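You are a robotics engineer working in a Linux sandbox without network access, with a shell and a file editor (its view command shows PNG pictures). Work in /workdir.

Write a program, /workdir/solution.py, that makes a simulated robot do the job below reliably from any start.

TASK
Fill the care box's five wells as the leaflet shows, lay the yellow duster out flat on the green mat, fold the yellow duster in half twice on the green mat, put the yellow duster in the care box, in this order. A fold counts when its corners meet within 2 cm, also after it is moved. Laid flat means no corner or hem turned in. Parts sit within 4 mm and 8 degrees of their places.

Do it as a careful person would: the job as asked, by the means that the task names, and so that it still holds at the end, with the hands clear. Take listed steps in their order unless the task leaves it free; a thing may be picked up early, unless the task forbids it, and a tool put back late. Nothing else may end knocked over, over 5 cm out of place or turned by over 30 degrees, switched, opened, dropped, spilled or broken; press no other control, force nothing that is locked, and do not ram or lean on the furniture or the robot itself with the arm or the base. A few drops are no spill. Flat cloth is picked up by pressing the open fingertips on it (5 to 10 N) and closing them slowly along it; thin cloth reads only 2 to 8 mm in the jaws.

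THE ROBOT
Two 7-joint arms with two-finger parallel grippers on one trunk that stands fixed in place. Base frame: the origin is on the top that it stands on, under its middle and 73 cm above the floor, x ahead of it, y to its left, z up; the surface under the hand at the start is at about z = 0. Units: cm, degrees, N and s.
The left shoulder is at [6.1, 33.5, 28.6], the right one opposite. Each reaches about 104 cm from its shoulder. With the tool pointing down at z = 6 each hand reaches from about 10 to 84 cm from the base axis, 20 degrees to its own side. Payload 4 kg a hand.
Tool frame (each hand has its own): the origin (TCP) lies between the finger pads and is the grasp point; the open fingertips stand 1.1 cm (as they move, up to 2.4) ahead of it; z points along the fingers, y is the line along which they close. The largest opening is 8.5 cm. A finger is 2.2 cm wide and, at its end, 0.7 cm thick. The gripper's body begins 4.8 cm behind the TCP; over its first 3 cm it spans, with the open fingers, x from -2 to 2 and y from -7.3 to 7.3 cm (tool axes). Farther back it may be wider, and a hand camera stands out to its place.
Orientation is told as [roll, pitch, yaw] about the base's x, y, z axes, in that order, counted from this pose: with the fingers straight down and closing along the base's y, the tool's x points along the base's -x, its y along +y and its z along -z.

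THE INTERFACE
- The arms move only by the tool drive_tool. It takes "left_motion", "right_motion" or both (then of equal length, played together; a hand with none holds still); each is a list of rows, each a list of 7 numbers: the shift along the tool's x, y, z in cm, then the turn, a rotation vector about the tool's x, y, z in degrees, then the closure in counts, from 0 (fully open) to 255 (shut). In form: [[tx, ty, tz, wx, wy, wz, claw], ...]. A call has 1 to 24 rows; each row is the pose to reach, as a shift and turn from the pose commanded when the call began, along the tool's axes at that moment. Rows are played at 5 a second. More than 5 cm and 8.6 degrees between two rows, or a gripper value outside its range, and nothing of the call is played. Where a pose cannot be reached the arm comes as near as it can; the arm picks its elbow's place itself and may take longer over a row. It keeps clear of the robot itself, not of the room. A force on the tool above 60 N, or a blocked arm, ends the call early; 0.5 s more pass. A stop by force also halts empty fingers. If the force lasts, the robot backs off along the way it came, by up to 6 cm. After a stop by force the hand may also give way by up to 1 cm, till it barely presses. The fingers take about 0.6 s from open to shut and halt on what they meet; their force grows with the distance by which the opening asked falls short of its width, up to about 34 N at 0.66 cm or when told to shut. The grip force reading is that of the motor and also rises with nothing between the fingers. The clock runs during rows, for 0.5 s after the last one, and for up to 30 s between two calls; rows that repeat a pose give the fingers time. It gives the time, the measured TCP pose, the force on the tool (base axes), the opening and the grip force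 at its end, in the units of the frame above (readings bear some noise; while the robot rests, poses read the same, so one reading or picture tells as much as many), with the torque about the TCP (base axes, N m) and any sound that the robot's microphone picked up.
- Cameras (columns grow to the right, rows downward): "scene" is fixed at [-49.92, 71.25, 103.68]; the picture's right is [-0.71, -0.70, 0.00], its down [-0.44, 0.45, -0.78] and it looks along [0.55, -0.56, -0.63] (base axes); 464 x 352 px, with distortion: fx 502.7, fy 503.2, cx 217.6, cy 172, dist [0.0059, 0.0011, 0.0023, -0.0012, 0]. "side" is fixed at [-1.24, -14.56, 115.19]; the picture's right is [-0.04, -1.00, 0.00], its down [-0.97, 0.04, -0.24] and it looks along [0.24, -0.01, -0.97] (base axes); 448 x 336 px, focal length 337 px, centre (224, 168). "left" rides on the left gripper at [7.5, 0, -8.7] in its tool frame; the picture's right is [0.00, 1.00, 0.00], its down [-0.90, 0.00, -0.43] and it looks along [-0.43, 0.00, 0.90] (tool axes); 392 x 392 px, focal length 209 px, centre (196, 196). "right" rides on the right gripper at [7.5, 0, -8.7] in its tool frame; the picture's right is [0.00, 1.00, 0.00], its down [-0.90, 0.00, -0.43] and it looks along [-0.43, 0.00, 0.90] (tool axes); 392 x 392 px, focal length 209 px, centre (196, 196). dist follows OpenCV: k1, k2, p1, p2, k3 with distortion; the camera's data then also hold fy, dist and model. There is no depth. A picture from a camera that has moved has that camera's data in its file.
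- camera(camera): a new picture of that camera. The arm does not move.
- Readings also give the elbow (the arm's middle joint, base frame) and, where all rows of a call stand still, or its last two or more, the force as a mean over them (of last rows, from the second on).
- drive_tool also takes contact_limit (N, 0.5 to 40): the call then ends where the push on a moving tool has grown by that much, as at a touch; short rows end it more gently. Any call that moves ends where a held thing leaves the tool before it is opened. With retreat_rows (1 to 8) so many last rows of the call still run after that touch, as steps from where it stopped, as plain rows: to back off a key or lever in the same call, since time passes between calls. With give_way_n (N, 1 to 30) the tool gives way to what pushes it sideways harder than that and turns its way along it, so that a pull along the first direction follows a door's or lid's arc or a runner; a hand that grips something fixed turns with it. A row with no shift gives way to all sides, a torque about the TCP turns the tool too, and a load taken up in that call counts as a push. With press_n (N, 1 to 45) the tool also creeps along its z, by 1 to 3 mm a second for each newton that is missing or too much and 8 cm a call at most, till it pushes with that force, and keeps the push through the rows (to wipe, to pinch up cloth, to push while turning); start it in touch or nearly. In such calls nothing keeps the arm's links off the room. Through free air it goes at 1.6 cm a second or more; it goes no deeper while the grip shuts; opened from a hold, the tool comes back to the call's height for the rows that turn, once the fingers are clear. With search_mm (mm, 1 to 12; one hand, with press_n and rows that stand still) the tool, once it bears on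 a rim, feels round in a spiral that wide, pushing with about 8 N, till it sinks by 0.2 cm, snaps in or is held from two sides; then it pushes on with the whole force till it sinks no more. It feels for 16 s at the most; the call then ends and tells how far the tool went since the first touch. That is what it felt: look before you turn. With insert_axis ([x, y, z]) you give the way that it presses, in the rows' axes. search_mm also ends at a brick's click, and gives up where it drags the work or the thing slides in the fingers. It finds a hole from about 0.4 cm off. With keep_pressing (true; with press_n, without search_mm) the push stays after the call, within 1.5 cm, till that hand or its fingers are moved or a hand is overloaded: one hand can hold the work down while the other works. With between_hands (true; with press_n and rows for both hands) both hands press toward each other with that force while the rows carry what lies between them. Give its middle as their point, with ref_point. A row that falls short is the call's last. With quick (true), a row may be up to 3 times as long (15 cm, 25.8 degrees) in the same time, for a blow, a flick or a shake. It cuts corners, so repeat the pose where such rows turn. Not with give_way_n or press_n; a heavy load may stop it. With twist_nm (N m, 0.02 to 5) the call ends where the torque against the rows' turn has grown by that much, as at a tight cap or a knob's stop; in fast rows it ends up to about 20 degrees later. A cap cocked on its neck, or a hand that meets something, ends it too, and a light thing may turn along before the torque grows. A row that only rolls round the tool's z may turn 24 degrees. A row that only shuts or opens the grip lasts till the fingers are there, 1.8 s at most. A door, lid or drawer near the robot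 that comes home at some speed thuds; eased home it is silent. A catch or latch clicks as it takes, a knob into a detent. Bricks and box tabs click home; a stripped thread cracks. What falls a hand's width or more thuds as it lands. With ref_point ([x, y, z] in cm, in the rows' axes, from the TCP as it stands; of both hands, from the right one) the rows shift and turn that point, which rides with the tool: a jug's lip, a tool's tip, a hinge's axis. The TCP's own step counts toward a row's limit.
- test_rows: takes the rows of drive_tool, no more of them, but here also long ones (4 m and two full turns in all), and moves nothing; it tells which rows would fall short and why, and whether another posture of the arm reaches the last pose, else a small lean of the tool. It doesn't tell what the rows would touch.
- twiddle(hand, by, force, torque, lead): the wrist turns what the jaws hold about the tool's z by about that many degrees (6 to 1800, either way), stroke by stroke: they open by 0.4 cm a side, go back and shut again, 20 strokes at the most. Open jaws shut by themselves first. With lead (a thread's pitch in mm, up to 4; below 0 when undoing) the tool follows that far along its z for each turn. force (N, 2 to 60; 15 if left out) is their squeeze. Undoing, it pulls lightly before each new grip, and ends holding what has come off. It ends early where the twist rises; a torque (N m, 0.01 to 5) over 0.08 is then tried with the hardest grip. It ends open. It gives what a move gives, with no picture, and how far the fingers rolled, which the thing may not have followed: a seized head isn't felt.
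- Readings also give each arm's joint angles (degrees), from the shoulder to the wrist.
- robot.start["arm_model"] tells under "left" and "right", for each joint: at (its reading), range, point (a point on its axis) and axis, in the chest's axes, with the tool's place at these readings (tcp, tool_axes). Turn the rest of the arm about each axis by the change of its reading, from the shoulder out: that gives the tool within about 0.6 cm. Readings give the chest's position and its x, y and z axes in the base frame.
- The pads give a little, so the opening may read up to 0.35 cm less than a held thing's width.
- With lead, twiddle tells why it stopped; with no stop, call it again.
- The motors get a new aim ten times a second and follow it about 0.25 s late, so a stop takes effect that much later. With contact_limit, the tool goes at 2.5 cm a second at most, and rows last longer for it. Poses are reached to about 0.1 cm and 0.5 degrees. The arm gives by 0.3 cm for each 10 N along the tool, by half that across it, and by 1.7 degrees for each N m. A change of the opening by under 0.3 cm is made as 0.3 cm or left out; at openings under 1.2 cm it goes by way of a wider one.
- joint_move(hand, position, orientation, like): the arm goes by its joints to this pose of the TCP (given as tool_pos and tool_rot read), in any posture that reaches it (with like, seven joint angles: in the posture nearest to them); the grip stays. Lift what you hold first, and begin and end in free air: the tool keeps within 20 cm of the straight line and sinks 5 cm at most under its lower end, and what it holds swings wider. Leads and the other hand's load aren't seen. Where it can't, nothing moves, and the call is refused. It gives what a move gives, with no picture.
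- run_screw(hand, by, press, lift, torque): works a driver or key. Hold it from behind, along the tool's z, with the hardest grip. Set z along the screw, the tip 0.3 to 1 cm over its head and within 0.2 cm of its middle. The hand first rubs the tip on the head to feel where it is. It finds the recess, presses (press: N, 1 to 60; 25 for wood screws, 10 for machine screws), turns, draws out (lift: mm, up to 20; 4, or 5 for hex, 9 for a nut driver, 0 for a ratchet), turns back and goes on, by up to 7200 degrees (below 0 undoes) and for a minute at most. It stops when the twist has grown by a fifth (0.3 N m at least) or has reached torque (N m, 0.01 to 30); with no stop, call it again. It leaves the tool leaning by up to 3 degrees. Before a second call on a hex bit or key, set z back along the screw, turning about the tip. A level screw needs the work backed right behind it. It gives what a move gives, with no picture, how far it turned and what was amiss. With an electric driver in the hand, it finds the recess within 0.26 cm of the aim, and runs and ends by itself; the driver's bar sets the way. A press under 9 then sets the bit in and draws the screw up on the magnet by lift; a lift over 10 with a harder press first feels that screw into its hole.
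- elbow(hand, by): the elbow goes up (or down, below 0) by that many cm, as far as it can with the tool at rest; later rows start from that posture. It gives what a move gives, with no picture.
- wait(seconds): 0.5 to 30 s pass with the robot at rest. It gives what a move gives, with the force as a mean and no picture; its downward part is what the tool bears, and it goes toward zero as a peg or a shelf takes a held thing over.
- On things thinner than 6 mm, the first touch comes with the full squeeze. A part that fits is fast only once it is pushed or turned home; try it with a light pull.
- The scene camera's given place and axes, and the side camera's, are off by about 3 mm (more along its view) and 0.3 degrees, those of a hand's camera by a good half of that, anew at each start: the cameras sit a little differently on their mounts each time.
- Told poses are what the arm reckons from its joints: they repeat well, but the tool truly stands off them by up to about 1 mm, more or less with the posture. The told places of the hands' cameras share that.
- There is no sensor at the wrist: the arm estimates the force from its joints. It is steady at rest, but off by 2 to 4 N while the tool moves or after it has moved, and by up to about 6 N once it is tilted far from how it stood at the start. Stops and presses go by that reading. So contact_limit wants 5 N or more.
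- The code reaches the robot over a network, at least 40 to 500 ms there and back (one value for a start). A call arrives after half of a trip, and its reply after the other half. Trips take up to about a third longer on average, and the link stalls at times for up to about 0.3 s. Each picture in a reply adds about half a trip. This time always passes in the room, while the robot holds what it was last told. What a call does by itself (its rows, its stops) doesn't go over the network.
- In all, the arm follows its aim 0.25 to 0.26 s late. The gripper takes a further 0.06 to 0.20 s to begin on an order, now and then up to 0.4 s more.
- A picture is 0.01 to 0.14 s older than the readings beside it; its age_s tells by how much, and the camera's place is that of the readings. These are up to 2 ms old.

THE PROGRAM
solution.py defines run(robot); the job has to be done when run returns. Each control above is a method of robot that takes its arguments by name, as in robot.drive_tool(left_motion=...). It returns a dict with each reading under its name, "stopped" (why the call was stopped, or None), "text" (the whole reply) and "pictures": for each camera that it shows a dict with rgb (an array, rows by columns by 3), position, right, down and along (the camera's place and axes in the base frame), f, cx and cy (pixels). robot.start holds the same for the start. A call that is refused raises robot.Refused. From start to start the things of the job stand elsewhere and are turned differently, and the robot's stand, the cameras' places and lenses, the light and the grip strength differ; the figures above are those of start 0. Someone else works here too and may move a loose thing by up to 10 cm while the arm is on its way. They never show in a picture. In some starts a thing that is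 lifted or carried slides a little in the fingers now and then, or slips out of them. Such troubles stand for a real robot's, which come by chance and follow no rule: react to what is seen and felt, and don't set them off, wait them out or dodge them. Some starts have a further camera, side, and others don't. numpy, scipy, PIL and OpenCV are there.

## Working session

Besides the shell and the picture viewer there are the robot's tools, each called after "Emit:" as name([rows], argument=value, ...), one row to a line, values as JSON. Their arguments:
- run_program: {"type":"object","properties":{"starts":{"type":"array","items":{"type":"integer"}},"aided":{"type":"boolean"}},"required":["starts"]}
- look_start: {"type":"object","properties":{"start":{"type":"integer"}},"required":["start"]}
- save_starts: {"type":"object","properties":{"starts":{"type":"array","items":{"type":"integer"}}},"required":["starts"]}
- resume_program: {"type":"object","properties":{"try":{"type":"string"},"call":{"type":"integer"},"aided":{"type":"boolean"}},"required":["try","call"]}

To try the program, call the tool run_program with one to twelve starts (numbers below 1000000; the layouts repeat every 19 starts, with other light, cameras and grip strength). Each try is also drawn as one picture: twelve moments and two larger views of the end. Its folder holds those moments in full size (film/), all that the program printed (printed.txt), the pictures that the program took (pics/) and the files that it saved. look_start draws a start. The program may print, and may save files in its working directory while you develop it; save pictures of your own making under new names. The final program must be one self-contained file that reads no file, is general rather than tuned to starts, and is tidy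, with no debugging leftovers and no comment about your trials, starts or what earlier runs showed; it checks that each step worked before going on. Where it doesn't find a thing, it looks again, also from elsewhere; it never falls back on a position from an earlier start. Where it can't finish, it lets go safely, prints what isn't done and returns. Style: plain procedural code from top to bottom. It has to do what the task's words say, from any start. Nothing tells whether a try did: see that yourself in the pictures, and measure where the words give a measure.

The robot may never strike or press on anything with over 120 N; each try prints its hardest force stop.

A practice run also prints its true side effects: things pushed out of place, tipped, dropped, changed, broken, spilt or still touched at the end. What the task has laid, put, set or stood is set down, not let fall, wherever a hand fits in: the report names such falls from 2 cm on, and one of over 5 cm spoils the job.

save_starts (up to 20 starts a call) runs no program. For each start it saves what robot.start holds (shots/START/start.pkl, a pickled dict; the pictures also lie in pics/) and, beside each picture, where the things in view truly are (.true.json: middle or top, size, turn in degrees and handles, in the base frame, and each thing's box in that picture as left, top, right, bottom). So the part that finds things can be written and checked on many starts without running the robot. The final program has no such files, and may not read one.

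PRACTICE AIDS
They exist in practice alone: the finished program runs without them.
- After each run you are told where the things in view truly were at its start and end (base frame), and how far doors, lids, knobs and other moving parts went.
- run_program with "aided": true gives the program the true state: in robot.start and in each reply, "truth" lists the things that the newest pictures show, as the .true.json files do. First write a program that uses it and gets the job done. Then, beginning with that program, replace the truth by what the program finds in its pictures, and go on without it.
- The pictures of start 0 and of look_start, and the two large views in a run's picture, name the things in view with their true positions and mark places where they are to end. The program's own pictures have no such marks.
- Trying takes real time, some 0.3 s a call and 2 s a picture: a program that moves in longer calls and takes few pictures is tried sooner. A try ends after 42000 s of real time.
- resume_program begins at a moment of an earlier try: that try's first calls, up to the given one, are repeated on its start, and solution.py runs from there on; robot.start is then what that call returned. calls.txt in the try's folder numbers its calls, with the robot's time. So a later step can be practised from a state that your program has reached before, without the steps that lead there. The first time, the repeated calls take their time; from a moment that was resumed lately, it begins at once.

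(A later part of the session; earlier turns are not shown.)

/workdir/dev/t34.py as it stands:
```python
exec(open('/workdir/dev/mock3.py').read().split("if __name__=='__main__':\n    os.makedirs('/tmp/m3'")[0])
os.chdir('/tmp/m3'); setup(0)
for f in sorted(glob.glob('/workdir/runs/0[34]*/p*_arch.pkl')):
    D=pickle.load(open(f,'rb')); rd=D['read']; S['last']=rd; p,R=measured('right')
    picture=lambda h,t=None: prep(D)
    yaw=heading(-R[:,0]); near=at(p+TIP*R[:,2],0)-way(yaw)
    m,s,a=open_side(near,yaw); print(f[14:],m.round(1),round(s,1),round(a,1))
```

```bash
cd /workdir && cat s/vision.py s/places.py
```

```text
# ---------------------------------------------------------------- seeing

MAST = (((-3.8, -3.8, 4), (3.8, 3.8, 8)), ((-11, -2.7, 8), (6.5, 2.7, 11)),
        *(((-0.3 * z - 4, -2.2, 10 + z), (-0.3 * z + 2.5, 2.2, 15 + z)) for z in range(0, 30, 5)))


def project(pic, points):
    d = np.asarray(points, float) - pic['position']
    depth = np.maximum(d @ pic['along'], 0.5)
    return np.stack([pic['cx'] + pic['f'] * (d @ pic['right']) / depth,
                     pic['cy'] + pic['f'] * (d @ pic['down']) / depth], axis=-1)


def sample(image, uv):
    """Values of an image at a table of picture positions; 0 outside."""
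    uv = (uv - 0.5).astype(np.float32)
    return cv2.remap(image, uv[..., 0], uv[..., 1], cv2.INTER_LINEAR)


def blur(image, sigma):
    return cv2.GaussianBlur(image, (0, 0), sigma)


def between(x, low, high, soft):
    return np.clip(np.minimum(x - low, high - x) / soft + 0.5, 0, 1)


def cover(pic, points):
    """The part of a picture that a convex thing with these points covers."""
    mask, ahead = np.zeros(pic['rgb'].shape[:2], np.uint8), points[(points - pic['position']) @ pic['along'] > 0]
    if len(ahead):
        cv2.fillConvexPoly(mask, cv2.convexHull(project(pic, ahead).astype(np.int32)), 1)
    return mask > 0


def corners_of(low, high):
    return np.array([[x, y, z] for x in (low[0], high[0]) for y in (low[1], high[1]) for z in (low[2], high[2])])


def study(pic, pose, gap):
    """Adds to a hand camera's picture how much each pixel looks like each material, and where the robot hides the view."""
    rgb = pic['rgb'].astype(np.float32)
    pic['tone'] = tone = np.log(blur(rgb, 0.7) + 8)
    red, blue, light = tone[..., 0] - tone[..., 1], tone[..., 2] - tone[..., 1], tone[..., 1]
    shade = np.clip(70 * np.log(rgb[..., 1] + 8) - 140, 0, 255).astype(np.uint8)
    speckle = blur(cv2.medianBlur(cv2.absdiff(shade, cv2.medianBlur(shade, 7)), 5).astype(np.float32), 1)
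    tan = between(blur(red + blue, 1), -0.3, 0.075, 0.06) * between(blur(red - blue, 1), 0.12, 0.8, 0.1)
    gold = between(red, -0.08, 0.47, 0.08) * between(blue, -3, -0.38, 0.12)
    glare = between(red, -0.05, 0.07, 0.04) * between(light, 5.15, 9, 0.2) * np.interp(blue, [-0.25, -0.1, 0.04, 0.08], [1, 0.55, 0.55, 0])
    pic['maps'] = dict(
        sage=between(red, -0.3, -0.06, 0.06) * between(blue, -0.2, 0.09, 0.06),
        blue=between(blue, 0.095, 0.6, 0.08) * between(red, -0.4, 0.04, 0.06),
        gold=np.maximum(gold, glare).astype(np.float32),
        amber=between(red, 0.33, 1.5, 0.1) * between(blue, -3, -0.24, 0.12),
        white=between(red + blue, -0.16, 0.05, 0.06) * between(red - blue, -0.08, 0.28, 0.08) * between(light, 4.5, 9, 0.4),
        black=between(red, -0.1, 0.1, 0.06) * between(blue, -0.08, 0.16, 0.06) * between(light, 0, 4.9, 0.5),
        cork=tan * between(speckle, 2.6, 99, 1.6) * between(blur(light, 1.5), 4.1, 9, 0.3),
        wood=tan * between(light, 4.7, 9, 0.3),
        green=between(red, -1, -0.25, 0.1) * between(blue, -0.4, 0.05, 0.06))
    tip = np.interp(gap, [4, 8.5], [TIP, 1.1])
    hidden = np.zeros(light.shape, bool)
    for s in (1, -1):
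        for low, high in (((-1.2, s * gap / 2, tip - 3.8), (1.2, s * (gap / 2 + 0.9), tip + 0.1)),
                          ((-2, s * (gap / 2 + 0.2), -6), (1.7, s * 7.5, tip - 3.6)), ((-3, 0, -7), (2.2, s * 7.5, -4.8))):
            hidden |= cover(pic, corners_of(low, high) @ pose[1].T + pose[0])
    for low, high in MAST:
        hidden |= cover(pic, corners_of(low, high))
    pic['open'] = (~hidden).astype(np.float32)
    return pic


def climb(score, start, steps, rounds=5):
    """Pattern search for the best of score, which rates a whole table of guesses at once."""
    best, steps = np.array(start, float), np.array(steps, float)
    free = np.flatnonzero(steps)
    moves = np.zeros((3 ** len(free), len(best)))
    moves[:, free] = np.array(list(np.ndindex(*[3] * len(free)))) - 1
    moves = moves[np.argsort(np.abs(moves).sum(axis=1), kind='stable')]
    moves = moves[np.abs(moves).sum(axis=1) <= 2]
    for _ in range(rounds):
        for _ in range(8):
            values = score(best + moves * steps)
            k = int(np.argmax(values))
            best = best + moves[k] * steps
            if k == 0:
                break
        steps = steps / 2
    return best, float(values[k])


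# ---------------------------------------------------------------- finding the mat and the box

MAT_SIDE, MAT_TOP = 42.0, 0.2
BOX_LENGTH, BOX_WIDTH, BOX_RIM, BOX_WALL = 28.0, 25.0, 3.6, 0.8
INSERT_WIDTH = 6.2
WELL_TOP, WELL_ROW = 3.0, -10.11            # height of the wells' mouths; their row, from the box's middle
WELLS = ((9.2, 1.9), (4.0, 2.5), (-1.2, 1.8), (-5.7, 1.8))     # place along the row, radius
SLOT = (-9.8, 4.7, 2.6)                  # place along the row, length, width
ORIGIN = np.zeros(3)


def placed(points, poses):
    """Points of a level thing for each pose (x, y, yaw[, rise])."""
    c, s = np.cos(np.radians(poses[:, 2:3])), np.sin(np.radians(poses[:, 2:3]))
    x, y, z = points.T
    return np.stack([poses[:, :1] + c * x - s * y, poses[:, 1:2] + s * x + c * y, z + poses[:, 3:].sum(1, keepdims=True)], -1)


def grid(xs, ys, z):
    return np.array([[x, y, z] for x in xs for y in ys], float)


def search_table(pics, material, inside, outside):
    """The pose (x, y, yaw) at which the points inside show the material and those outside do not, and how well."""
    points = np.vstack([inside, outside])
    signs = np.concatenate([np.full(len(inside), 1 / len(inside)), np.full(len(outside), -1 / len(outside))]) / 2
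    votes = [blur((2 * pic['maps'][material] - 1) * pic['open'], 1.5) for pic in pics]

    def score(poses):
        world = placed(points, poses)
        return np.clip(sum(sample(v, project(pic, world)) for pic, v in zip(pics, votes)), -1, 1) @ signs

    poses = np.array([[x, y, a] for x in range(16, 66, 3) for y in range(-60, 62, 3) for a in range(-36, 37, 12)], float)
    return max((climb(score, pose, [1.5, 1.5, 4], 4) for pose in poses[np.argsort(-score(poses))[:4]]), key=lambda r: r[1])


def sides_of(loop):
    """The middles of a loop's sides and their outward directions."""
    outs = np.cross(np.roll(loop, -1, 0) - loop, UP)
    return (loop + np.roll(loop, -1, 0)) / 2, outs / np.linalg.norm(outs, axis=1, keepdims=True)


def fit_edges(pic, tint, edges, pose, step, hidden=False):
    """Shifts a level thing (x, y, yaw, rise) till the tint grows across its edges. Returns its pose and the contrast."""
    points, across = edges
    pose = np.array(pose, float)
    free = cv2.erode(pic['open'] * ~np.asarray(hidden), np.ones((7, 7)), borderValue=0)
    weights = sample(free, project(pic, placed(points, pose[None])))[0]
    pixel = np.linalg.norm(at(pose, 0) - pic['position']) / pic['f']
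    for reach in (step, step / 2, 0):
        image = blur(pic['tone'] @ np.float32(tint), max(0.6 * reach / pixel, 0.3))
        gap = max(reach, pixel) * across

        def score(poses):
            a, b = (sample(image, project(pic, placed(points + s * gap, poses))) for s in (1, -1))
            return np.tanh(3 * (a - b)) @ weights / max(weights.sum(), 1)

        size = max(reach / 2, 0.06)
        pose, contrast = climb(score, pose, [size, size, 2 * size, size * (reach < step)], 3)
    return pose, contrast


def clearest(pics, pose):
    """The picture that shows a place best."""
    return min(pics, key=lambda pic: np.linalg.norm(project(pic, at(pose, 0)) - [pic['cx'], 0.6 * pic['cy']]))


def find_mat(pics):
    inside = np.vstack([frame(ORIGIN, 0, side, side, MAT_TOP, 4) for side in (MAT_SIDE - 3, MAT_SIDE / 2)])
    pose, fit = search_table(pics, 'green', inside, frame(ORIGIN, 0, MAT_SIDE + 3, MAT_SIDE + 3, MAT_TOP, 4))
    points, outs = sides_of(frame(ORIGIN, 0, MAT_SIDE, MAT_SIDE, MAT_TOP))
    pose = fit_edges(clearest(pics, pose), [-1, 1, 0], (points, -outs), [*pose, 0], 0.8)[0]
    return (at(pose, 0), float(pose[2])) if fit > 0.55 else None


def floor_under(points):
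    """Height of what lies under points: the table, the mat, the box's floor or its insert."""
    z = np.zeros(len(points))
    for (centre, yaw), low, high, top in ((S['mat'], (-21, -21), (21, 21), MAT_TOP), (S['box'], (-14, -12.5), (14, 12.5), BOX_WALL),
                                          (S['box'], (-14, -12.5), (-7, 12.5), WELL_TOP)):
        local = (points[:, :2] - centre[:2]) @ turn(UP, yaw)[:2, :2]
        z[((local > low) & (local < high)).all(axis=1)] = top
    return z


def fit_box(pic, pose, step, hidden=False):
    """The box's pose (x, y, yaw, rise) from where its pale wood meets the table and the dark insert, and from the wells."""
    eye = (pic['position'] - at(pose, 0)) @ turn(UP, pose[2])
    wall, facing = sides_of(frame(ORIGIN, 0, BOX_LENGTH, BOX_WIDTH, BOX_RIM, 0.8))
    wall[((eye - wall) * facing).sum(axis=1) > 0, 2] = 0
    insert, outs = sides_of(frame([WELL_ROW, 0], 0, INSERT_WIDTH, BOX_WIDTH - 2 * BOX_WALL, WELL_TOP, 0.6))
    beyond = ((eye - insert) * outs).sum(axis=1) > 0
    insert[beyond, 2] = np.where(outs[beyond, 0] > 0.5, BOX_WALL, BOX_RIM)
    mouths = [ring([WELL_ROW, along], radius, WELL_TOP, 40) for along, radius in WELLS]
    mouths.append(frame([WELL_ROW, SLOT[0]], 0, *SLOT[1:], WELL_TOP, 0.3))
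    edges = [(wall, -facing), (insert, outs)] + [sides_of(mouth) for mouth in mouths]
    return fit_edges(pic, [0.5, 0.5, 0], [np.vstack(e) for e in zip(*edges)], [*pose[:3], 0], step, hidden)


def find_box(pics):
    inside = np.vstack([grid(range(-5, 13, 4), range(-10, 11, 4), 1.5),
                        frame(ORIGIN, 0, BOX_LENGTH - BOX_WALL, BOX_WIDTH - BOX_WALL, BOX_RIM, 4)])
    outside = np.vstack([grid((-11.5, -8.5), range(-10, 11, 2), WELL_TOP),
                         frame(ORIGIN, 0, BOX_LENGTH + 4, BOX_WIDTH + 4, 2, 3)])
    pose, fit = search_table(pics, 'wood', inside, outside)
    pose = fit_box(clearest(pics, pose), pose, 0.7)[0]
    return (at(pose, 0), float(pose[2])) if fit > 0.4 else None
```

```bash
cd /workdir && cat dev/mock2.py | head -70; python3 dev/t34.py 2>&1 | tail -5
```

```text
"""kinematic stand-in with crude rendering of box and parts"""
import sys, os, pickle, json, time, numpy as np, cv2
G={'__name__':'sol'}; exec(compile(open('/workdir/solution.py').read(),'/workdir/solution.py','exec'),G); globals().update({k:v for k,v in G.items() if not k.startswith('__')})
class Refused(Exception): pass
COL=dict(white=(225,220,210),gold=(200,160,50),amber=(150,75,25),black=(45,45,48),sage=(125,165,150),blue=(90,115,170))
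class Mock:
    Refused=Refused
    def __init__(s,n,slip):
        s.start=pickle.load(open(f'/workdir/shots/{n%19}/start.pkl','rb')); s.rng=np.random.default_rng(n); s.slip=slip
        T={}
        for c in s.start['pictures']:
            for t in json.load(open(f'/workdir/shots/{n%19}/pics/000_{c}.true.json'))['things']: T[t['name']+str('top' in t)]=t
        s.mat=np.array(T['green matTrue']['top']); s.box=at(T['care boxFalse']['centre'],0)
        s.parts={k:[np.array(T[v+'False']['centre']),turn(UP,T[v+'False']['yaw']+90)] for k,v in NAMES.items()}
        s.pose={h:(np.array(s.start[h+'_tool_pos']),Rot.from_euler('xyz',s.start[h+'_tool_rot'],degrees=True).as_matrix()@ZERO_POSE) for h in HANDS}
        s.t=0; s.gap={h:8.5 for h in HANDS}; s.held=None; s.skin={k:skin(k,0.07) for k in PARTS}
        s.col={k:np.array([COL.get(m) or np.array((200,160,115))*(.45+.8*(hash(tuple((p*5).astype(int)))%97/97)) for p,m in zip(v[0],v[2])]).clip(0,255) for k,v in s.skin.items()}
    def truth(s):
        return [dict(name=NAMES[k],centre=m.round(2),yaw=round(heading(A[:,0])),tilt=round(np.degrees(np.arccos(np.clip(A[2,2],-1,1))))) for k,(m,A) in s.parts.items()]+[dict(name='care box',centre=s.box)]
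    def reply(s,stop=None,text=''):
        r=dict(s.start,clock=s.t,pictures={},stopped=stop,text=text,truth=s.truth())
        for h,(p,R) in s.pose.items():
            r[h+'_tool_pos']=p.round(2).tolist(); r[h+'_tool_rot']=Rot.from_matrix(R@ZERO_POSE).as_euler('xyz',degrees=True).tolist(); r[h+'_finger_gap']=s.gap[h]; r[h+'_joint angles']=posture(h,p,R)[0]
        return r
    def floor(s,m,A,k):
        foot=m-A[:,2]*np.sign(A[2,2])*PARTS[k]['size'][2]/2; l=foot-s.box
        if abs(l[0]+10.1)<4 and abs(l[1])<12.5: return .8 if min(np.hypot(l[0]-WELL_ROW,l[1]-w[0]) for w in (*WELLS,SLOT))<.11 else 3.0
        return .2 if np.abs(m-s.mat)[:2].max()<21 else .8 if abs(l[0])<14 and abs(l[1])<12.5 else 0
    def drive_tool(s,left_motion=None,right_motion=None,**kw):
        stop=None
        for h,m in(('left',left_motion),('right',right_motion)):
            if m is None: continue
            m=np.array(m); assert 1<=len(m)<=24 and m[:,6].min()>=0 and m[:,6].max()<=255
            p,R=s.pose[h]; prev=np.zeros(7)
            for row in m:
                assert np.linalg.norm(row[:3]-prev[:3])<=5,(h,row,prev)
                assert np.degrees((Rot.from_rotvec(prev[3:6],degrees=True).inv()*Rot.from_rotvec(row[3:6],degrees=True)).magnitude())<=8.6,(h,row,prev)
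                prev=row; s.t+=.2
                RR=R@Rot.from_rotvec(row[3:6],degrees=True).as_matrix(); pp=p+R@row[:3]
                if not 25<posture(h,pp,RR)[1]<73: print('reach',h,pp.round(1),'t',s.t)
                s.pose[h]=(pp,RR); s.gap[h]=float(np.interp(row[6],[0,100,126.5,229],[8.52,5.24,4.17,0]))
                if row[6]>250 and s.held is None:
                    for k,(c,A) in s.parts.items():
                        o=(c-pp)@RR
                        if np.linalg.norm(o)<3.6 and abs(o[1])<1: s.held=(h,k,o*[1,0,1],RR.T@A,np.abs(RR[:,1]@A).argmax()); s.t0=s.t; s.drop=s.slip>0 and s.rng.random()<.5
                if s.held and s.held[0]==h:
                    _,k,o,rel,ax=s.held; c,A=s.parts[k]=[pp+RR@o,RR@rel]; under=s.floor(c,A,k)+half_height(k,A[None])[0]-c[2]
                    if row[6]<220: s.held=None; c[2]+=under; under<-1 and print('FALL',k,under); continue
                    s.gap[h]=PARTS[k]['size'][ax]
                    if under>.1 and 'contact_limit' in kw: stop='touch'; break
                    if under>.3: print('RAM',k,under)
                    if s.drop and s.t>s.t0+2.2:
                        s.slip-=1; s.held=None; s.gap[h]=0; stop='left the tool'
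                        A=part_axes(np.array([0,0,0,s.rng.uniform(0,360),s.rng.choice([90,90,90,90,180]),s.rng.choice([0,90])]))[0]
                        c=c+s.rng.normal(0,1.5,3); c[2]=s.floor(c,A,k)+half_height(k,A[None])[0]; s.parts[k]=[c,A]; print('slip',k,c.round(1),A[:,2].round(1)); break
        s.t+=.9
        return s.reply(stop)
    def joint_move(s,hand,position,orientation,like=None):
        s.pose[hand]=(np.array(position),Rot.from_euler('xyz',orientation,degrees=True).as_matrix()@ZERO_POSE); s.t+=8
        return s.reply()
    def test_rows(s,**kw):
        assert all(len(v)<=24 for v in kw.values()); return dict(text='')
    def wait(s,seconds): s.t+=seconds; return s.reply()
    def camera(s,camera):
        s.t+=.3; p,R=s.pose[camera]
        pic=dict(position=p+R@EYE,right=R[:,1],down=R@[-.903,0,-.429],along=R@[-.429,0,.903],f=209.4,cx=196.,cy=196.)
        im=np.zeros((392,392,3),np.uint8); im[:]=(110,85,80)
        def draw(P,col):
            P=P[(P-pic['position'])@pic['along']>2]
            if len(P)>2: cv2.fillConvexPoly(im,cv2.convexHull(((project(pic,P)-.5)*16).astype(np.int32)),col,cv2.LINE_8,4)
044_start45/p11_arch.pkl [35.8 10.7  0. ] 31.2 0
044_start47/p100_arch.pkl [35.3 25.8  0. ] 31.2 0
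044_start47/p98_arch.pkl [35.3 25.8  0. ] 31.2 0
044_start47/p99_arch.pkl [35.3 25.8  0. ] 31.2 0
044_start48/p17_arch.pkl [36.3 30.2  0. ] 31.2 0
```

```bash
cd /workdir && cat s/models.py s/parts.py
```

```text
# ---------------------------------------------------------------- finding the parts

def pot(colour):
    bands = [(0, 0, 'white'), (1, 0, 'white'), (1, 0.4, colour), (1, 0.8, 'white'), (1, 3.3, colour),
             (1, 4.0, 'white'), (1, 4.5, colour), (1, 5.6, colour), (0, 5.6, None)]
    return dict(size=(3.4, 3.4, 5.6), bare=3.25, colour=colour, profile=bands)


# For each part: its size, the height left bare under the fingertips when it is gripped, its telling
# colour, and its profile as (share of its width, height, material from there on).
PARTS = {
    'jar': dict(size=(4.8, 4.8, 4.8), bare=3.15, colour='gold', profile=[
        (0, 0, 'gold'), (1, 0, 'gold'), (1, 0.7, 'white'), (1, 2.4, 'gold'), (1, 4.8, 'gold'), (0, 4.8, None)]),
    'bottle': dict(size=(3.6, 3.6, 10.6), bare=4.2, colour='amber', profile=[
        (0, 0, 'amber'), (1, 0, 'amber'), (1, 1.8, 'white'), (1, 5.3, 'amber'), (1, 6.6, 'amber'),
        (0.55, 8.9, 'black'), (0.55, 10.6, 'black'), (0, 10.6, None)]),
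    'green pot': pot('sage'),
    'blue pot': pot('blue'),
    'cork': dict(size=(4.5, 2.4, 7.0), bare=4.4, colour='cork', profile=[
        (0, 0, 'cork'), (1, 0, 'cork'), (1, 7.0, 'cork'), (0, 7.0, None)]),
}


def section(name, step):
    """A part's cross-section: its corners, the middles of its sides and their normals, scaled by length."""
    a, b = PARTS[name]['size'][:2]
    corners = ring(ORIGIN, a / 2, 0, int(np.pi * a / step) + 1) if a == b else frame(ORIGIN, 0, a, b, 0, step)
    sides = np.roll(corners, -1, 0) - corners
    return corners, corners + sides / 2, np.cross(sides, UP)


def skin(name, step):
    """Patches of a part's surface about its middle: places, normals scaled by area, materials."""
    size, profile = PARTS[name]['size'], PARTS[name]['profile']
    places, normals, materials = [], [], []
    for (r0, z0, material), (r1, z1, _) in zip(profile, profile[1:]):
        count = int(np.ceil(np.hypot((r1 - r0) * size[1] / 2, z1 - z0) / step))
        for f in (np.arange(count) + 0.5) / count:
            r = r0 + f * (r1 - r0)
            _, middles, outs = section(name, step / max(r, 0.3))
            places.append(r * middles + (z0 + f * (z1 - z0) - size[2] / 2) * UP)
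            normals.append(((z1 - z0) * outs - (r1 - r0) * np.outer((middles * outs).sum(axis=1), UP)) * r / count)
            materials += [material] * len(middles)
    return np.vstack(places), np.vstack(normals), np.array(materials)


SKINS = {(name, step): skin(name, step) for name in PARTS for step in (0.8, 0.35)}


def part_axes(poses):
    """Axes of a part for each pose (x, y, z, heading, tilt, spin); its top points along the heading as it tilts."""
    return Rot.from_euler('ZYZ', np.atleast_2d(poses)[:, 3:], degrees=True).as_matrix()


def half_height(name, axes):
    size, up = np.array(PARTS[name]['size']), np.abs(axes[:, 2])
    if size[0] == size[1]:
        return (np.hypot(up[:, 0], up[:, 1]) * size[0] + up[:, 2] * size[2]) / 2
    return up @ size / 2


def resting(name, poses):
    """The poses with their heights set so that the part touches what is under it."""
    return np.column_stack([poses[:, :2], floor_under(poses) + half_height(name, part_axes(poses)), poses[:, 3:]])


def rate(name, pics, poses, step=0.35):
    """For each guessed pose of a part: the area that looks right less the area that does not, and the area in view."""
    places, normals, materials = SKINS[name, step]
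    axes = part_axes(poses).transpose(0, 2, 1)
    points, facing = poses[:, None, :3] + places @ axes, normals @ axes
    weights = np.where(materials == PARTS[name]['colour'], 1, 0.4) * (points[..., 2] > floor_under(poses)[:, None])
    gain, seen = np.zeros(len(poses)), np.zeros(len(poses))
    for pic in pics:
        ray, uv = pic['position'] - points, project(pic, points)
        area = np.maximum((ray * facing).sum(axis=2), 0) * pic['position'][2] ** 2 / np.maximum(ray[..., 2], 3) ** 3
        area *= sample(pic['open'], uv) * weights
        right = sum((area[:, materials == m] * sample(pic['maps'][m], uv[:, materials == m])).sum(axis=1)
                    for m in set(materials))
        whole = area.sum(axis=1)
        gain += np.maximum(2 * right - whole, -0.3 * whole)
        seen += whole
    return gain, seen


def find_part(name, pics, near=None, radius=14, share=0.2):
    """A part's pose as it stands, lies or leans; None if it is not in the pictures."""
    xs, ys = np.arange(-3, S['box'][0][0] + 15), np.arange(-66, S['mat'][0][1] + 12)
    places, hint = grid(xs, ys, 0), 0
    places[:, 2] = floor_under(places) + 3.5
    for pic in pics:
        plan = sample(pic['maps'][PARTS[name]['colour']] * pic['open'], project(pic, places.reshape(len(xs), -1, 3)))
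        hint = np.maximum(hint, blur(plan, 1.2) - blur(plan, 4))
    hint = hint.ravel() * (1 if near is None else np.hypot(*(places - near[:3])[:, :2].T) < radius)
    hint *= np.min([np.hypot(*(places - foot)[:, :2].T) for foot in (ORIGIN, *SHOULDER.values())], axis=0) > 6
    places = places[np.argsort(-hint)[:min(300, int((hint > 0.06).sum()))]]
    if not len(places):
        return None
    if name == 'cork':
        kinds = [[(a, tilt, spin) for a in range(0, 180, 20)] for tilt, spin in ((0, 0), (90, 0), (90, 90))]
    else:
        kinds = [[(0, 0, 0)], [(0, 180, 0)]] + [[(a + b, 90, 0) for a in range(0, 180, 30)] for b in (0, 180)]
    found = []
    for kind in kinds:
        poses = resting(name, np.array([[*p, *angles] for p in places for angles in kind]))
        pose = poses[np.argmax(rate(name, pics, poses, 0.8)[0])]
        pose, gain = climb(lambda guesses: rate(name, pics, resting(name, guesses))[0], pose,
                           [0.5, 0.5, 0, 8 * (len(kind) > 1), 0, 0], 4)
        pose = resting(name, pose[None])[0]
        found.append((gain * (1 if pose[4] == 0 else 0.88), pose))
        if pose[4] == 90 and len(pics) > 1:
            pose, gain = climb(lambda guesses: rate(name, pics, guesses, 0.8)[0], pose, [0.6, 0.6, 0.6, 8, 10, 0], 3)
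            if pose[2] - half_height(name, part_axes(pose))[0] > -0.5:
                found.append((0.76 * gain, pose))
    pose = max(found, key=lambda f: f[0])[1]
    gain, seen = rate(name, pics, pose[None])
    S['fit'] = (gain[0], gain[0] / (seen[0] + 1e-6), [round(f[0], 1) for f in found])  #D
    expected = near is not None and dist(pose, near) < 1
    return pose if gain[0] > max(2.5, (0.05 if expected else share) * seen[0]) and dist(pose, ORIGIN) > 5.5 else None


def part_edges(name, eye):
    """Points on the edges of a part as seen from eye, in its own axes, and the edges' directions."""
    size, profile = PARTS[name]['size'], np.array([p[:2] for p in PARTS[name]['profile'][1:-1]])
    corners, middles, outs = section(name, 0.15)
    front = ((eye - middles) * outs).sum(axis=1) > 0
    points, directions = [], []
    for r, z in profile:
        shown = front | (z == size[2])
        points.append(r * middles[shown] + (z - size[2] / 2) * UP)
        directions.append(np.cross(UP, outs[shown]))
    levels = np.arange(0.1, size[2], 0.15)
    levels = levels[np.interp(levels, profile[:, 1], profile[:, 0]) == 1]
    for corner in corners[front != np.roll(front, 1)]:
        points.append(corner + np.outer(levels - size[2] / 2, UP))
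        directions.append(np.tile(0.15 * UP, (len(levels), 1)))
    return np.vstack(points), np.vstack(directions)


def unspeckled(tone):
    """A picture's tone with the specks of cork wiped out, and a further channel that tells where they were."""
    def morph(image, kind, size):
        return cv2.morphologyEx(image, kind, np.ones((size, size)))

    rough = morph(morph(morph(tone[..., 2].copy(), cv2.MORPH_GRADIENT, 5), cv2.MORPH_CLOSE, 5), cv2.MORPH_OPEN, 15)
    return np.dstack([0.3 * morph(tone, cv2.MORPH_CLOSE, 9), 4 * np.clip(morph(rough, cv2.MORPH_ERODE, 5), 0.08, 0.3)])


def fit_held(name, pic, middle, axes, R):
    """Middle and axes of a part in the jaws of a tool with axes R, from its edges in the hand camera's picture."""
    def posed(guesses):
        spun = Rot.from_rotvec(np.outer(guesses[:, 3], R[:, 1]), degrees=True).as_matrix() @ axes
        return middle + guesses[:, :1] * np.cross(R[:, 1], UP) + guesses[:, 1:2] * R[:, 1] + guesses[:, 2:3] * UP, spun

    plain = unspeckled(pic['tone']) if name == 'cork' else pic['tone']
    guess = np.zeros(4)
    for reach in (4, 2, 1):
        (m,), (A,) = posed(guess[None])
        points, directions = part_edges(name, (pic['position'] - m) @ A)
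        uv = project(pic, m + points @ A.T)
        along = project(pic, m + (points + directions) @ A.T) - uv
        length = np.linalg.norm(along, axis=1)
        across = reach * along[:, ::-1] * [1, -1] / length[:, None]
        weights = length * sample(cv2.erode(pic['open'], np.ones((5, 5))), uv[None])[0]
        tone = blur(plain, 0.6 * reach)

        def score(guesses):
            ms, As = posed(guesses)
            uv = project(pic, ms[:, None] + points @ As.transpose(0, 2, 1))
            step = np.linalg.norm(sample(tone, uv + across) - sample(tone, uv - across), axis=2)
            return np.sqrt(step + 0.03) @ weights / weights.sum() - np.abs(guesses) @ [0.08, 0.06, 0.2, 0.03]

        guess = climb(score, guess, np.array([0.06, 0.06, 0.06, 0.8]) * reach, 3)[0]
    S['guess'] = guess  #D
    return [x[0] for x in posed(guess[None])]


# ---------------------------------------------------------------- planning a part's move

def body(name, middle, axes):
    return middle + SKINS[name, 0.8][0] @ axes.T


def obstacles(but=None):
    """Points on what a hand must keep off: the robot's feet and mast, the box, the leaflet and the other parts."""
    points = [ring(ORIGIN, 4.8, z) for z in (2, 5)] + [frame([-2.5, 0], 0, 17.5, 5, z) for z in (8, 11)]
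    points += [ring([-0.3 * z, 0], 2.5, 10 + z, 8) for z in range(0, 50, 3)]
    points += [ring(s, 6.0, z, 24) for s in SHOULDER.values() for z in range(2, 36, 2)]
    centre, yaw = S['box']
    points += [frame(centre, yaw, BOX_LENGTH - d, BOX_WIDTH - d, BOX_RIM, 0.5) for d in (0, 2 * BOX_WALL)]
    points += [frame(centre + WELL_ROW * way(yaw), yaw, INSERT_WIDTH, BOX_WIDTH - 2, WELL_TOP)]
    points += [body(name, pose[:3], part_axes(pose)[0])[::2] for name, pose in S['parts'].items() if name != but]
    return np.vstack(points + [leaflet()])


def leaflet():
    return in_box([[15 + 0.35 * z, y, z] for y in range(-26, 17, 3) for z in range(3, 28, 3)])


def in_box(points):
    centre, yaw = S['box']
    return centre + np.asarray(points, float) @ turn(UP, yaw).T


def well_mouth(index):
    return in_box([WELL_ROW, (*WELLS, SLOT)[index][0], WELL_TOP])


def clearance(p, R, gap, points):
    """Least distance from the points and the table to the fingers, the gripper, its camera and the wrist."""
    q = (points[np.linalg.norm(points - p + 12 * R[:, 2], axis=1) < 24] - p) @ R
    q[:, 1] = np.abs(q[:, 1])
    tip = np.interp(gap, [4, 8.5], [TIP, 1.1])
    boxes = np.array([[-1.1, gap / 2, tip - 3.8, 1.1, gap / 2 + 0.75, tip],
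                      [-1.4, gap / 2, -4.8, 1.4, gap / 2 + 2.6, tip - 3.4],
                      [-2, 0, -9, 2, 7.3, -4.8], [-4.2, 0, -WRIST, 4.2, 4.6, -7.8], [0, 0, -14, 10.5, 3, -7.2]])
    outside = np.maximum(boxes[:, None, :3] - q, q - boxes[:, None, 3:])
    apart = np.linalg.norm(np.maximum(outside, 0), axis=2) + np.minimum(outside.max(axis=2), 0)
    above_table = p[2] + np.minimum(boxes[2:, :3] * R[2], boxes[2:, 3:] * R[2]).sum(axis=1).min() - 0.6
    return float(np.min(apart - [[0], [0.2], [0.5], [1], [1]], initial=min(5, above_table)))


def hand_cost(hand, p, R, gap, points, need):
    """What speaks against going straight down to a pose; infinite if the hand cannot."""
    reach = min(slack(hand, p + z * UP, R) for z in (0, 12))
    room = min(clearance(p + z * UP, R, gap, points) for z in (0, 3, 9)) if reach >= 0 else -1
    if room < need:
        return np.inf
    wrist = p - WRIST * R[:, 2]
    crossing = max(0, 32 - dist(wrist, SHOULDER[other(hand)]))
    return 4 * max(0, 3 - reach) + 15 * max(0, need + 1 - room) + 0.04 * abs(posture(hand, p, R)[0][6]) + 2 * crossing


def stands(name, pose):
    up = part_axes(pose)[0, 2, 2]
    return (abs(up) if name == 'cork' else up) > 0.97


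def grips(name, pose, tilt):
    """Tool poses that grip a part as it stands or lies, each with the width that the jaws span."""
    size, A = PARTS[name]['size'], part_axes(pose)[0]
    on_end = abs(A[2, 2]) > 0.97
    if name == 'cork':
        lines = [(heading(A[:, k]) + s, size[k]) for k in (0, 1) for s in (90, -90) if abs(A[2, k]) < 0.5]
    else:
        lines = [(pose[3] + a, size[0]) for a in range(0, 360, 15 if on_end else 180)]
    if abs(A[2, 2]) < 0.2 and size[2] < 7.5:
        lines += [(pose[3] + a, size[2]) for a in (90, -90)]
    below = 1.15 * np.cos(np.radians(tilt)) + 1.1 * abs(np.sin(np.radians(tilt)))
    found = []
    for yaw, width in lines:
        if on_end:
            pad = pose[:3] + (PARTS[name]['bare'] + below - size[2] / 2) * UP
        else:
            pad = pose[:3] + 0.5 * A[:, 2] * (name != 'cork' and abs(way(yaw) @ A[:, 2]) > 0.1)
            pad[2] = max(pad[2] - 0.2, floor_under(pad[None])[0] + 0.35 + below)
        found.append((pad - (TIP - 1.15) * downward(yaw, tilt)[:, 2], downward(yaw, tilt), width))
    return found


def staging_spot():
    return at(S['mat'][0], MAT_TOP) - turn(UP, S['mat'][1]) @ [6, 11, 0]


def raising_costs(name, points):
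    """For a part that lies on the mat with its top toward each heading: what speaks against gripping it to stand it up."""
    p = staging_spot() + 2.8 * UP
    costs = np.array([min(hand_cost(hand, p, downward(a + 180, 50), 6, points, 0.3) for hand in HANDS)
                      for a in range(0, 360, 15)])
    costs = np.minimum(costs, np.roll(costs, 12)) if name == 'cork' else costs
    return np.maximum(costs, np.maximum(np.roll(costs, 1), np.roll(costs, -1)) / 2)


def best_put(hand, name, hold, goal, points, raising=None):
    """The cheapest (cost, pose) in which a hand sets a held part down: in a well, or standing or lying on the mat."""
    offset, relative, width = hold
    upright = np.degrees(np.arctan2(relative[0, 2], -relative[2, 2]))
    upright = wrap(2 * upright) / 2 if name == 'cork' else upright
    if abs(relative[1, 2]) > 0.5:
        tilts = (0,) if goal == 'lie' else ()
    else:
        tilts = (wrap(upright + 90), wrap(upright - 90)) if goal == 'lie' else (upright,)
    foot = at(well_mouth(goal), BOX_WALL) if isinstance(goal, int) else staging_spot()
    best = (np.inf, None)
    for tilt in (t for t in tilts if abs(t) < 61):
        for yaw in range(0, 360, 15):
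            R = downward(S['box'][1] + yaw, tilt)
            A = R @ relative
            askance = abs(A[:, 0] @ way(S['box'][1] + 90)) * (name == 'cork')
            if isinstance(goal, int) and askance > 0.1:
                continue
            cost = 0.5 * abs(tilt) + 0.3 * max(0, -tilt)
            cost += raising[round(heading(A[:, 2]) / 15) % 24] if goal == 'lie' else 6 * askance
< truncated lines 294-330 >
...-6, 12, -12, 20, -20)),
                     key=lambda c: c[0] + 0.2 * abs(c[1]))
    refusals = 0
    for rise, bow in choices:
        z = max(plan['take'][0][2], plan['put'][0][2]) + rise
        ends = raised(plan['take'], z), raised(plan['put'], z)
        for p, R in route(hand, *ends, bow, 24)[::-1]:
            carried = p + load @ R.T
            if (carried[:, 2].min() < 1.5 or tree.query(carried, distance_upper_bound=1.3)[0].min() < 1.3
                    or slack(hand, p, R) < -1 or clearance(p, R, width, points) < 0.8):
                break
        else:
            path = [ends[0]] + route(hand, *ends, bow)
            if reachable({hand: lead + path + [plan['put']]}):
                return path
            refusals += 1
            if refusals == 4:
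                break
    return None


def hover(hand, pose):
    """Goes by the joints to a place well above a pose. Returns whether the arm did."""
    return any(repose(hand, raised(pose, z)) for z in (26, 22, 18))


def choose_move(name, index):
    """The best plan for a part that the arm can follow, with the other hand parked. Where it has no way, it goes by its joints."""
    for by_joints, spare, need in ((False, 2.2, 0.3), (True, 2.2, 0.3), (False, 1.0, -0.4), (True, 1.0, -0.4)):
        failures = {hand: 0 for hand in HANDS}
        for plan in plan_moves(name, index, spare, need):
            hand = plan['hand']
            if failures[hand] < 4:
                park(other(hand))
                if by_joints:
                    move({hand: [raised(S['aim'][hand], 26)]})
                    lead = hover(hand, plan['take']) and reachable({hand: [plan['take']]}) and [plan['take']]
                else:
                    lead = free_way(hand, plan['take'])
                plan['way'] = lead and carry_way(name, plan, lead)
                log('PLAN', name, hand, plan['goal'], 'cost %.0f tilt %d w %.1f' % (plan['cost'], plan['tilt'], plan['hold'][2]), plan['take'][0], round(lean_and_yaw(plan['take'][1])[1]), round(lean_and_yaw(plan['put'][1])[1]), by_joints, bool(lead), plan['way'] and plan['way'][4][0])  #D
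                if plan['way'] or lead and by_joints:
                    return plan
                failures[hand] += 1
    return None


# ---------------------------------------------------------------- looking round

def view(hand, eye, yaw=0):
    """A picture from a hand's camera at about eye, or None if the arm does not get there."""
    pose = eye_pose(hand, eye, yaw)
    if pose is None:
        return None
    if dist(S['aim'][other(hand)][0], pose[0]) < 36:
        park(other(hand))
    return picture(hand, 'view') if travel(hand, pose) else None


def views_of(place, height):
    """Pictures of a place from several sides, one at a time."""
    for side, yaw in ((0, 0), (12, 30), (-12, -30), (0, -70), (0, 70)):
        eye = np.array([max(place[0] + 8, 24), place[1] + side, height])
        for hand in sorted(HANDS, key=lambda h: abs(dist(eye, SHOULDER[h]) - 45)):
            pic = view(hand, eye, yaw)
            if pic:
                yield pic
                break


def search_part(name, place):
    """Looks for a part round a place, then all over the table, and notes where it and the loose ones near it are."""
    box = S['box'][0]
    for centre, height in ((place, 32), (box - [22, 0, 0], 44), (box - [22, -30, 0], 44), (box - [8, 24, 0], 44)):
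        pics = []
        for pic in views_of(centre, height):
            pics.append(pic)
            pose = find_part(name, pics) if len(pics) > 1 else None
            if pose is not None:
                S['parts'][name] = pose
                told(name)  #D
                for near in set(S['parts']) - S['seated'] - {name}:
                    pose = find_part(near, pics, S['parts'][near], 9, 0.45)
                    S['parts'][near] = S['parts'][near] if pose is None else pose
                return
            if len(pics) == 3:
                break
    raise Failed(f'the {name} is nowhere to be seen')


def first_look():
    """Finds the mat and the box. Returns the pictures."""
    pics = []
    for x, shift in ((36, 0), (30, 14), (42, -14)):
        move({h: [(np.array([x, measured(h)[0][1] + shift, 40.0]), S['aim'][h][1])] for h in HANDS}, hold=1)
        pics += [picture(hand, 'first') for hand in HANDS]
        S['mat'], S['box'] = find_mat(pics), find_box(pics)
        if S['mat'] and S['box']:
            return pics
    raise Failed('the mat or the box is nowhere to be seen')


def read_leaflet():
    """The well for each part, in the order of work. The sizes tell all but the two pots, whose order the leaflet shows."""
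    for eye in ([0, -18, 30], [-2, -10, 30], [2, -20, 27]):
        R = downward(S['box'][1] + 180, -15)
        move({'right': [(in_box(eye) - R @ EYE, R)]}, hold=1)
        pic = picture('right', 'leaflet')
        sheet = cover(pic, in_box([[15 + 0.35 * z, y, z] for y in (-25, 0) for z in (1, 25)])) & (pic['open'] > 0)
        tone = pic['tone']
        paper = np.median(tone[sheet & (tone[..., 1] >= np.percentile(tone[sheet][:, 1], 70))], axis=0)
        red, blue = ((tone - paper) @ np.float32(tint) for tint in ([1, -1, 0], [0, -1, 1]))
        spots = [blur(sheet * shade, 3) for shade in (-red - np.abs(blue), np.minimum(blue, -2 * red))]
        (_, green, _, at_green), (_, slate, _, at_blue) = (cv2.minMaxLoc(spot) for spot in spots)
        apart = np.subtract(at_green, at_blue)
        log('leaflet', green, slate, at_green, at_blue)  #D
        if min(green, slate) > 0.04 and 2 * abs(apart[1]) < abs(apart[0]) < 60:
            pots = ('green pot', 'blue pot')[::1 if apart[0] * (pic['right'] @ way(S['box'][1] + 90)) > 0 else -1]
            return {'jar': 1, 'bottle': 0, pots[0]: 2, pots[1]: 3, 'cork': 4}
    raise Failed('the leaflet cannot be read')


def survey(pics):
    """Brings both arms to their working posture and finds the parts."""
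    move({'right': [(at(S['aim']['right'][0] - [10, 0, 0], 38), downward(180))]})
    for hand, y in (('right', -25), ('left', 15)):
        pose = eye_pose(hand, np.array([31, y, 46]), 0)
        if not repose(hand, pose):
            park(other(hand))
            repose(hand, pose)
        pics.append(picture(hand, 'survey'))
    poses = {name: find_part(name, pics) for name in PARTS}
    S['parts'] = {name: pose for name, pose in poses.items() if pose is not None}
    for name in S['parts']: told(name)  #D
    for name in set(PARTS) - set(S['parts']):
        search_part(name, in_box([-22, -8, 0]))


# ---------------------------------------------------------------- filling the wells

def take_part(name, plan):
    """Checks from close by that the part is where planned, and grips it. Returns whether the hand holds it."""
    hand, (p, R), width = plan['hand'], plan['take'], plan['hold'][2]
    was = S['parts'][name]
    travel(hand, raised(plan['take'], was[2] + half_height(name, part_axes(was))[0] + 5))
    stay([hand], [0])
    pic = picture(hand, 'over_' + name[:3])
    pose = find_part(name, [pic], was, 13, 0.4)
    if pose is None or abs(wrap(pose[4] - was[4])) > 35:
        log('NOT THERE', name, was, pose)  #D
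        search_part(name, was)
        return False
    if was[4] % 90:
        pose = climb(lambda guesses: rate(name, [pic], guesses)[0], was, [0.4, 0.4, 0, 5, 0, 0], 3)[0]
    S['parts'][name] = pose
    told(name)  #D
    p, R, spanned = min(grips(name, pose, plan['tilt']), key=lambda grip: np.linalg.norm(grip[1] - R))
    if dist(pose, was) > 0.9 or spanned != width or np.linalg.norm(R - plan['take'][1]) > 0.35:
        log('MOVED', name, was, pose)  #D
        return False
    plan['take'], plan['hold'] = (p, R), ((pose[:3] - p) @ R, R.T @ part_axes(pose)[0], width)
    settle(hand, (at(p, S['aim'][hand][0][2]), R, claw(plan['gap'])))
    if move({hand: [(p, R)]}, step=0.5, contact_limit=10):
        stay([hand], [claw(width + 0.8), SHUT, SHUT])
        show(hand, 'gripped')  #D
        if abs(reading(hand, 'finger_gap') - width) < 0.5:
            return True
    let_go(hand, plan['gap'])
    return False


def let_go(hand, gap):
    stay([hand], [claw(gap)] * 6, [0, 0, 1.5, 4, 7, 10])


def holds_part(hand, width):
    return reading(hand, 'finger_gap') > width - 0.7


def set_down(hand, pose, width):
    p, R = pose
    move({hand: [(p + 1.5 * UP, R)]}, step=2.5, hold=1)
    move({hand: [(p - 0.8 * UP, R)]}, step=0.25, contact_limit=6)
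    show(hand, 'staged')  #D
    let_go(hand, width + 1.6)


def set_on_mat(name, plan):
    (p, R), (offset, relative, width) = plan['put'], plan['hold']
    set_down(plan['hand'], plan['put'], width)
    A = R @ relative
    tilt = 90 * round(np.degrees(np.arccos(np.clip(A[2, 2], -1, 1))) / 90)
    if tilt == 90:
        angles = [heading(A[:, 2]), 90, 90 * (name == 'cork' and abs(A[2, 1]) > 0.7)]
    else:
        angles = [heading(A[:, 0]) * (name == 'cork'), 0, 0]
    S['parts'][name] = resting(name, np.array([[*(p + R @ offset), *angles]]))[0]


def refit_box(pic, hidden=False):
    """Notes the box's place from a close picture. Returns its pose (x, y, yaw, rise), or None if it is not there."""
    for name in S['seated']:
        pose = S['parts'][name]
        hidden = hidden | cover(pic, body(name, pose[:3], 1.1 * part_axes(pose)[0]))
    box, contrast = fit_box(pic, [*S['box'][0][:2], S['box'][1]], 0.5, hidden)
    log('box', box, 'contrast %.2f' % contrast, (true('care box') or {}).get('centre'))  #D
    if contrast < 0.35:
        return None
    S['box'] = at(box, 0), float(box[2])
    return box


def seat(name, index):
    return np.array([*at(well_mouth(index), BOX_WALL + PARTS[name]['size'][2] / 2), S['box'][1], 0, 0])


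def aim_at_well(name, plan):
    """The pose that sets the held part's foot in its well's mouth, from one picture of both; None if the box has gone."""
    hand, (offset, relative, width) = plan['hand'], plan['hold']
    p, R = measured(hand)
    pic = picture(hand, 'held_' + name[:3])
    box = refit_box(pic, cover(pic, p + body(name, offset, 1.15 * relative) @ R.T))
    if box is None:
        return None
    middle, A = fit_held(name, pic, p + R @ offset + box[3] * UP, R @ relative, R)
    axis = A[:, 2] * np.sign(A[2, 2])
    foot = (middle - axis * PARTS[name]['size'][2] / 2 - p) @ R
    log('held', S['guess'])  #D
    if axis[2] < np.cos(np.radians(2.5)):
        R = turn(np.cross(axis, UP), np.degrees(np.arccos(axis[2]))) @ R
    if name == 'cork':
        R = turn(UP, wrap(2 * (box[2] - heading(A[:, 0]))) / 2) @ R
    return well_mouth(plan['goal']) + box[3] * UP - R @ foot, R


def insert(name, plan):
    """Lowers a held part into its well, feeling round for the mouth if it meets the rim. Returns whether it is in."""
    hand, (p, R), width = plan['hand'], plan['put'], plan['hold'][2]
    depth = WELL_TOP - BOX_WALL
    probes = 0.15 * np.array([i * way(0) + j * way(60) for i in range(-4, 5) for j in range(-2, 3)])
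    probes = probes[np.argsort(np.linalg.norm(probes * [1, 1.6, 0], axis=1))]
    for height, tries in ((4, 9), (2.5, 9), (5, 23)):
        settle(hand, (p + (depth + height) * UP, R))
        target = holds_part(hand, width) and aim_at_well(name, plan)
        if not target:
            return False
        mouth, R = target
        p = mouth - depth * UP
        for probe in probes[:tries] @ turn(UP, lean_and_yaw(R)[1]).T:
            settle(hand, (mouth + probe + 0.8 * UP, R), step=1.5)
            t = true(NAMES[name]); log('probe', probe, t and np.array(t['centre']) - true('care box')['centre'] - [WELL_ROW, (*WELLS, SLOT)[plan['goal']][0], 0])  #D
            move({hand: [(p + probe - 0.5 * UP, R)]}, step=0.25, contact_limit=6)
            sunk = mouth[2] - measured(hand)[0][2]
            log('sunk %.2f' % sunk, reading(hand, 'wrist_force'))  #D
            if not holds_part(hand, width):
                return False
            if sunk > 1.2:
                return True
            stay([hand], [SHUT], [0.6])
    return False


def move_part(name, index):
    """One grip's worth of bringing a part to its well."""
    plan = choose_move(name, index)
    if plan is None:
        search_part(name, S['parts'][name])
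        plan = choose_move(name, index)
    if plan is None:
        raise Failed(f'no hand can take the {name} where it is')
    hand, width = plan['hand'], plan['hold'][2]
    if not take_part(name, plan):
        return
    if plan['way']:
        move({hand: [raised(S['aim'][hand], plan['way'][0][0][2])] + plan['way'][1:]}, step=2.5)
    else:
        move({hand: [raised(S['aim'][hand], 26)]}, step=2.5)
        if not hover(hand, plan['put']):
            return set_down(hand, plan['take'], width)
    if holds_part(hand, width) and plan['goal'] == index and insert(name, plan):
        let_go(hand, width + 0.9)
        S['parts'][name] = seat(name, index)
        S['seated'].add(name)
    elif not holds_part(hand, width):
        log('LOST', name)  #D
        place = measured(hand)[0]
        let_go(hand, 8.5)
        search_part(name, place)
    elif plan['goal'] == index:
        put_back(name, plan)
    else:
        set_on_mat(name, plan)


def put_back(name, plan):
    """Stands a part that would not go in on the mat, and finds the box anew."""
    hand = plan['hand']
    plan['take'], plan['put'] = S['aim'][hand], best_put(hand, name, plan['hold'], 'stand', obstacles(name))[1]
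    move({hand: [raised(plan['take'], 20)] + route(hand, raised(plan['take'], 20), raised(plan['put'], 20))}, step=2.5)
    set_on_mat(name, plan)
    for pic in views_of(S['box'][0] - [8, 0, 0], 44):
        box = find_box([pic])
        if box:
            S['box'] = box
            return
    raise Failed('the box is nowhere to be seen')


def unseated(wells):
    """The parts that no picture shows standing in their wells."""
    doubtful = set(wells)
    for count, pic in enumerate(views_of(in_box([WELL_ROW + 4, 0, 0]), 32)):
        refit_box(pic)
        for name in list(doubtful):
            gain, seen = rate(name, [pic], seat(name, wells[name]) + np.outer([0, 2.2], np.eye(6)[2]))
            log('seat', name, gain, seen)  #D
            if gain[0] > max(2 + 0.2 * seen[0], 0.9 * gain[1]):
                doubtful.remove(name)
        if not doubtful or count == 2:
            break
    return doubtful


def fill_wells():
    pics = first_look()
    wells = read_leaflet()
    survey(pics)
    for _ in range(2):
        for name, index in wells.items():
            for _ in range(12):
                if name not in S['seated']:
                    move_part(name, index)
            if name not in S['seated']:
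                raise Failed(f'the {name} does not go into its well')
        S['seated'] -= unseated(wells)
        if len(S['seated']) == len(wells):
            return
        for name in set(wells) - S['seated']:
            search_part(name, S['parts'][name])
    raise Failed('a part does not stay in its well')
```

```bash
cd /workdir && sed -i "s/    picture=lambda h,t=None: prep(D)/    G['picture']=lambda h,t=None: prep(D)/" dev/t34.py && python3 dev/t34.py 2>&1 | tail -60
```

```text
041_start10/p02_arch.pkl [38.8 30.7  0. ] 26.7 3.6
042_start10/p02_arch.pkl [38.9 30.7  0. ] 26.0 4.8
044_start38/p14_arch.pkl [41.1  5.1  0. ] 26.5 0.7
044_start39/p12_arch.pkl [38.5 10.9  0. ] 25.9 6.6
044_start40/p11_arch.pkl [39.7 21.2  0. ] 26.6 4.5
044_start41/p10_arch.pkl [39.2 20.6  0. ] 27.2 3.4
044_start44/p12_arch.pkl [38.6 11.   0. ] 26.0 2.2
044_start45/p11_arch.pkl [39.2 10.7  0. ] 27.2 3.3
044_start47/p100_arch.pkl [39.7 26.   0. ] 27.4 1.5
044_start47/p98_arch.pkl [37.9 26.1  0. ] 28.4 0.9
044_start47/p99_arch.pkl [38.9 26.   0. ] 27.6 1.2
044_start48/p17_arch.pkl [39. 30.  0.] 26.2 5.7
```

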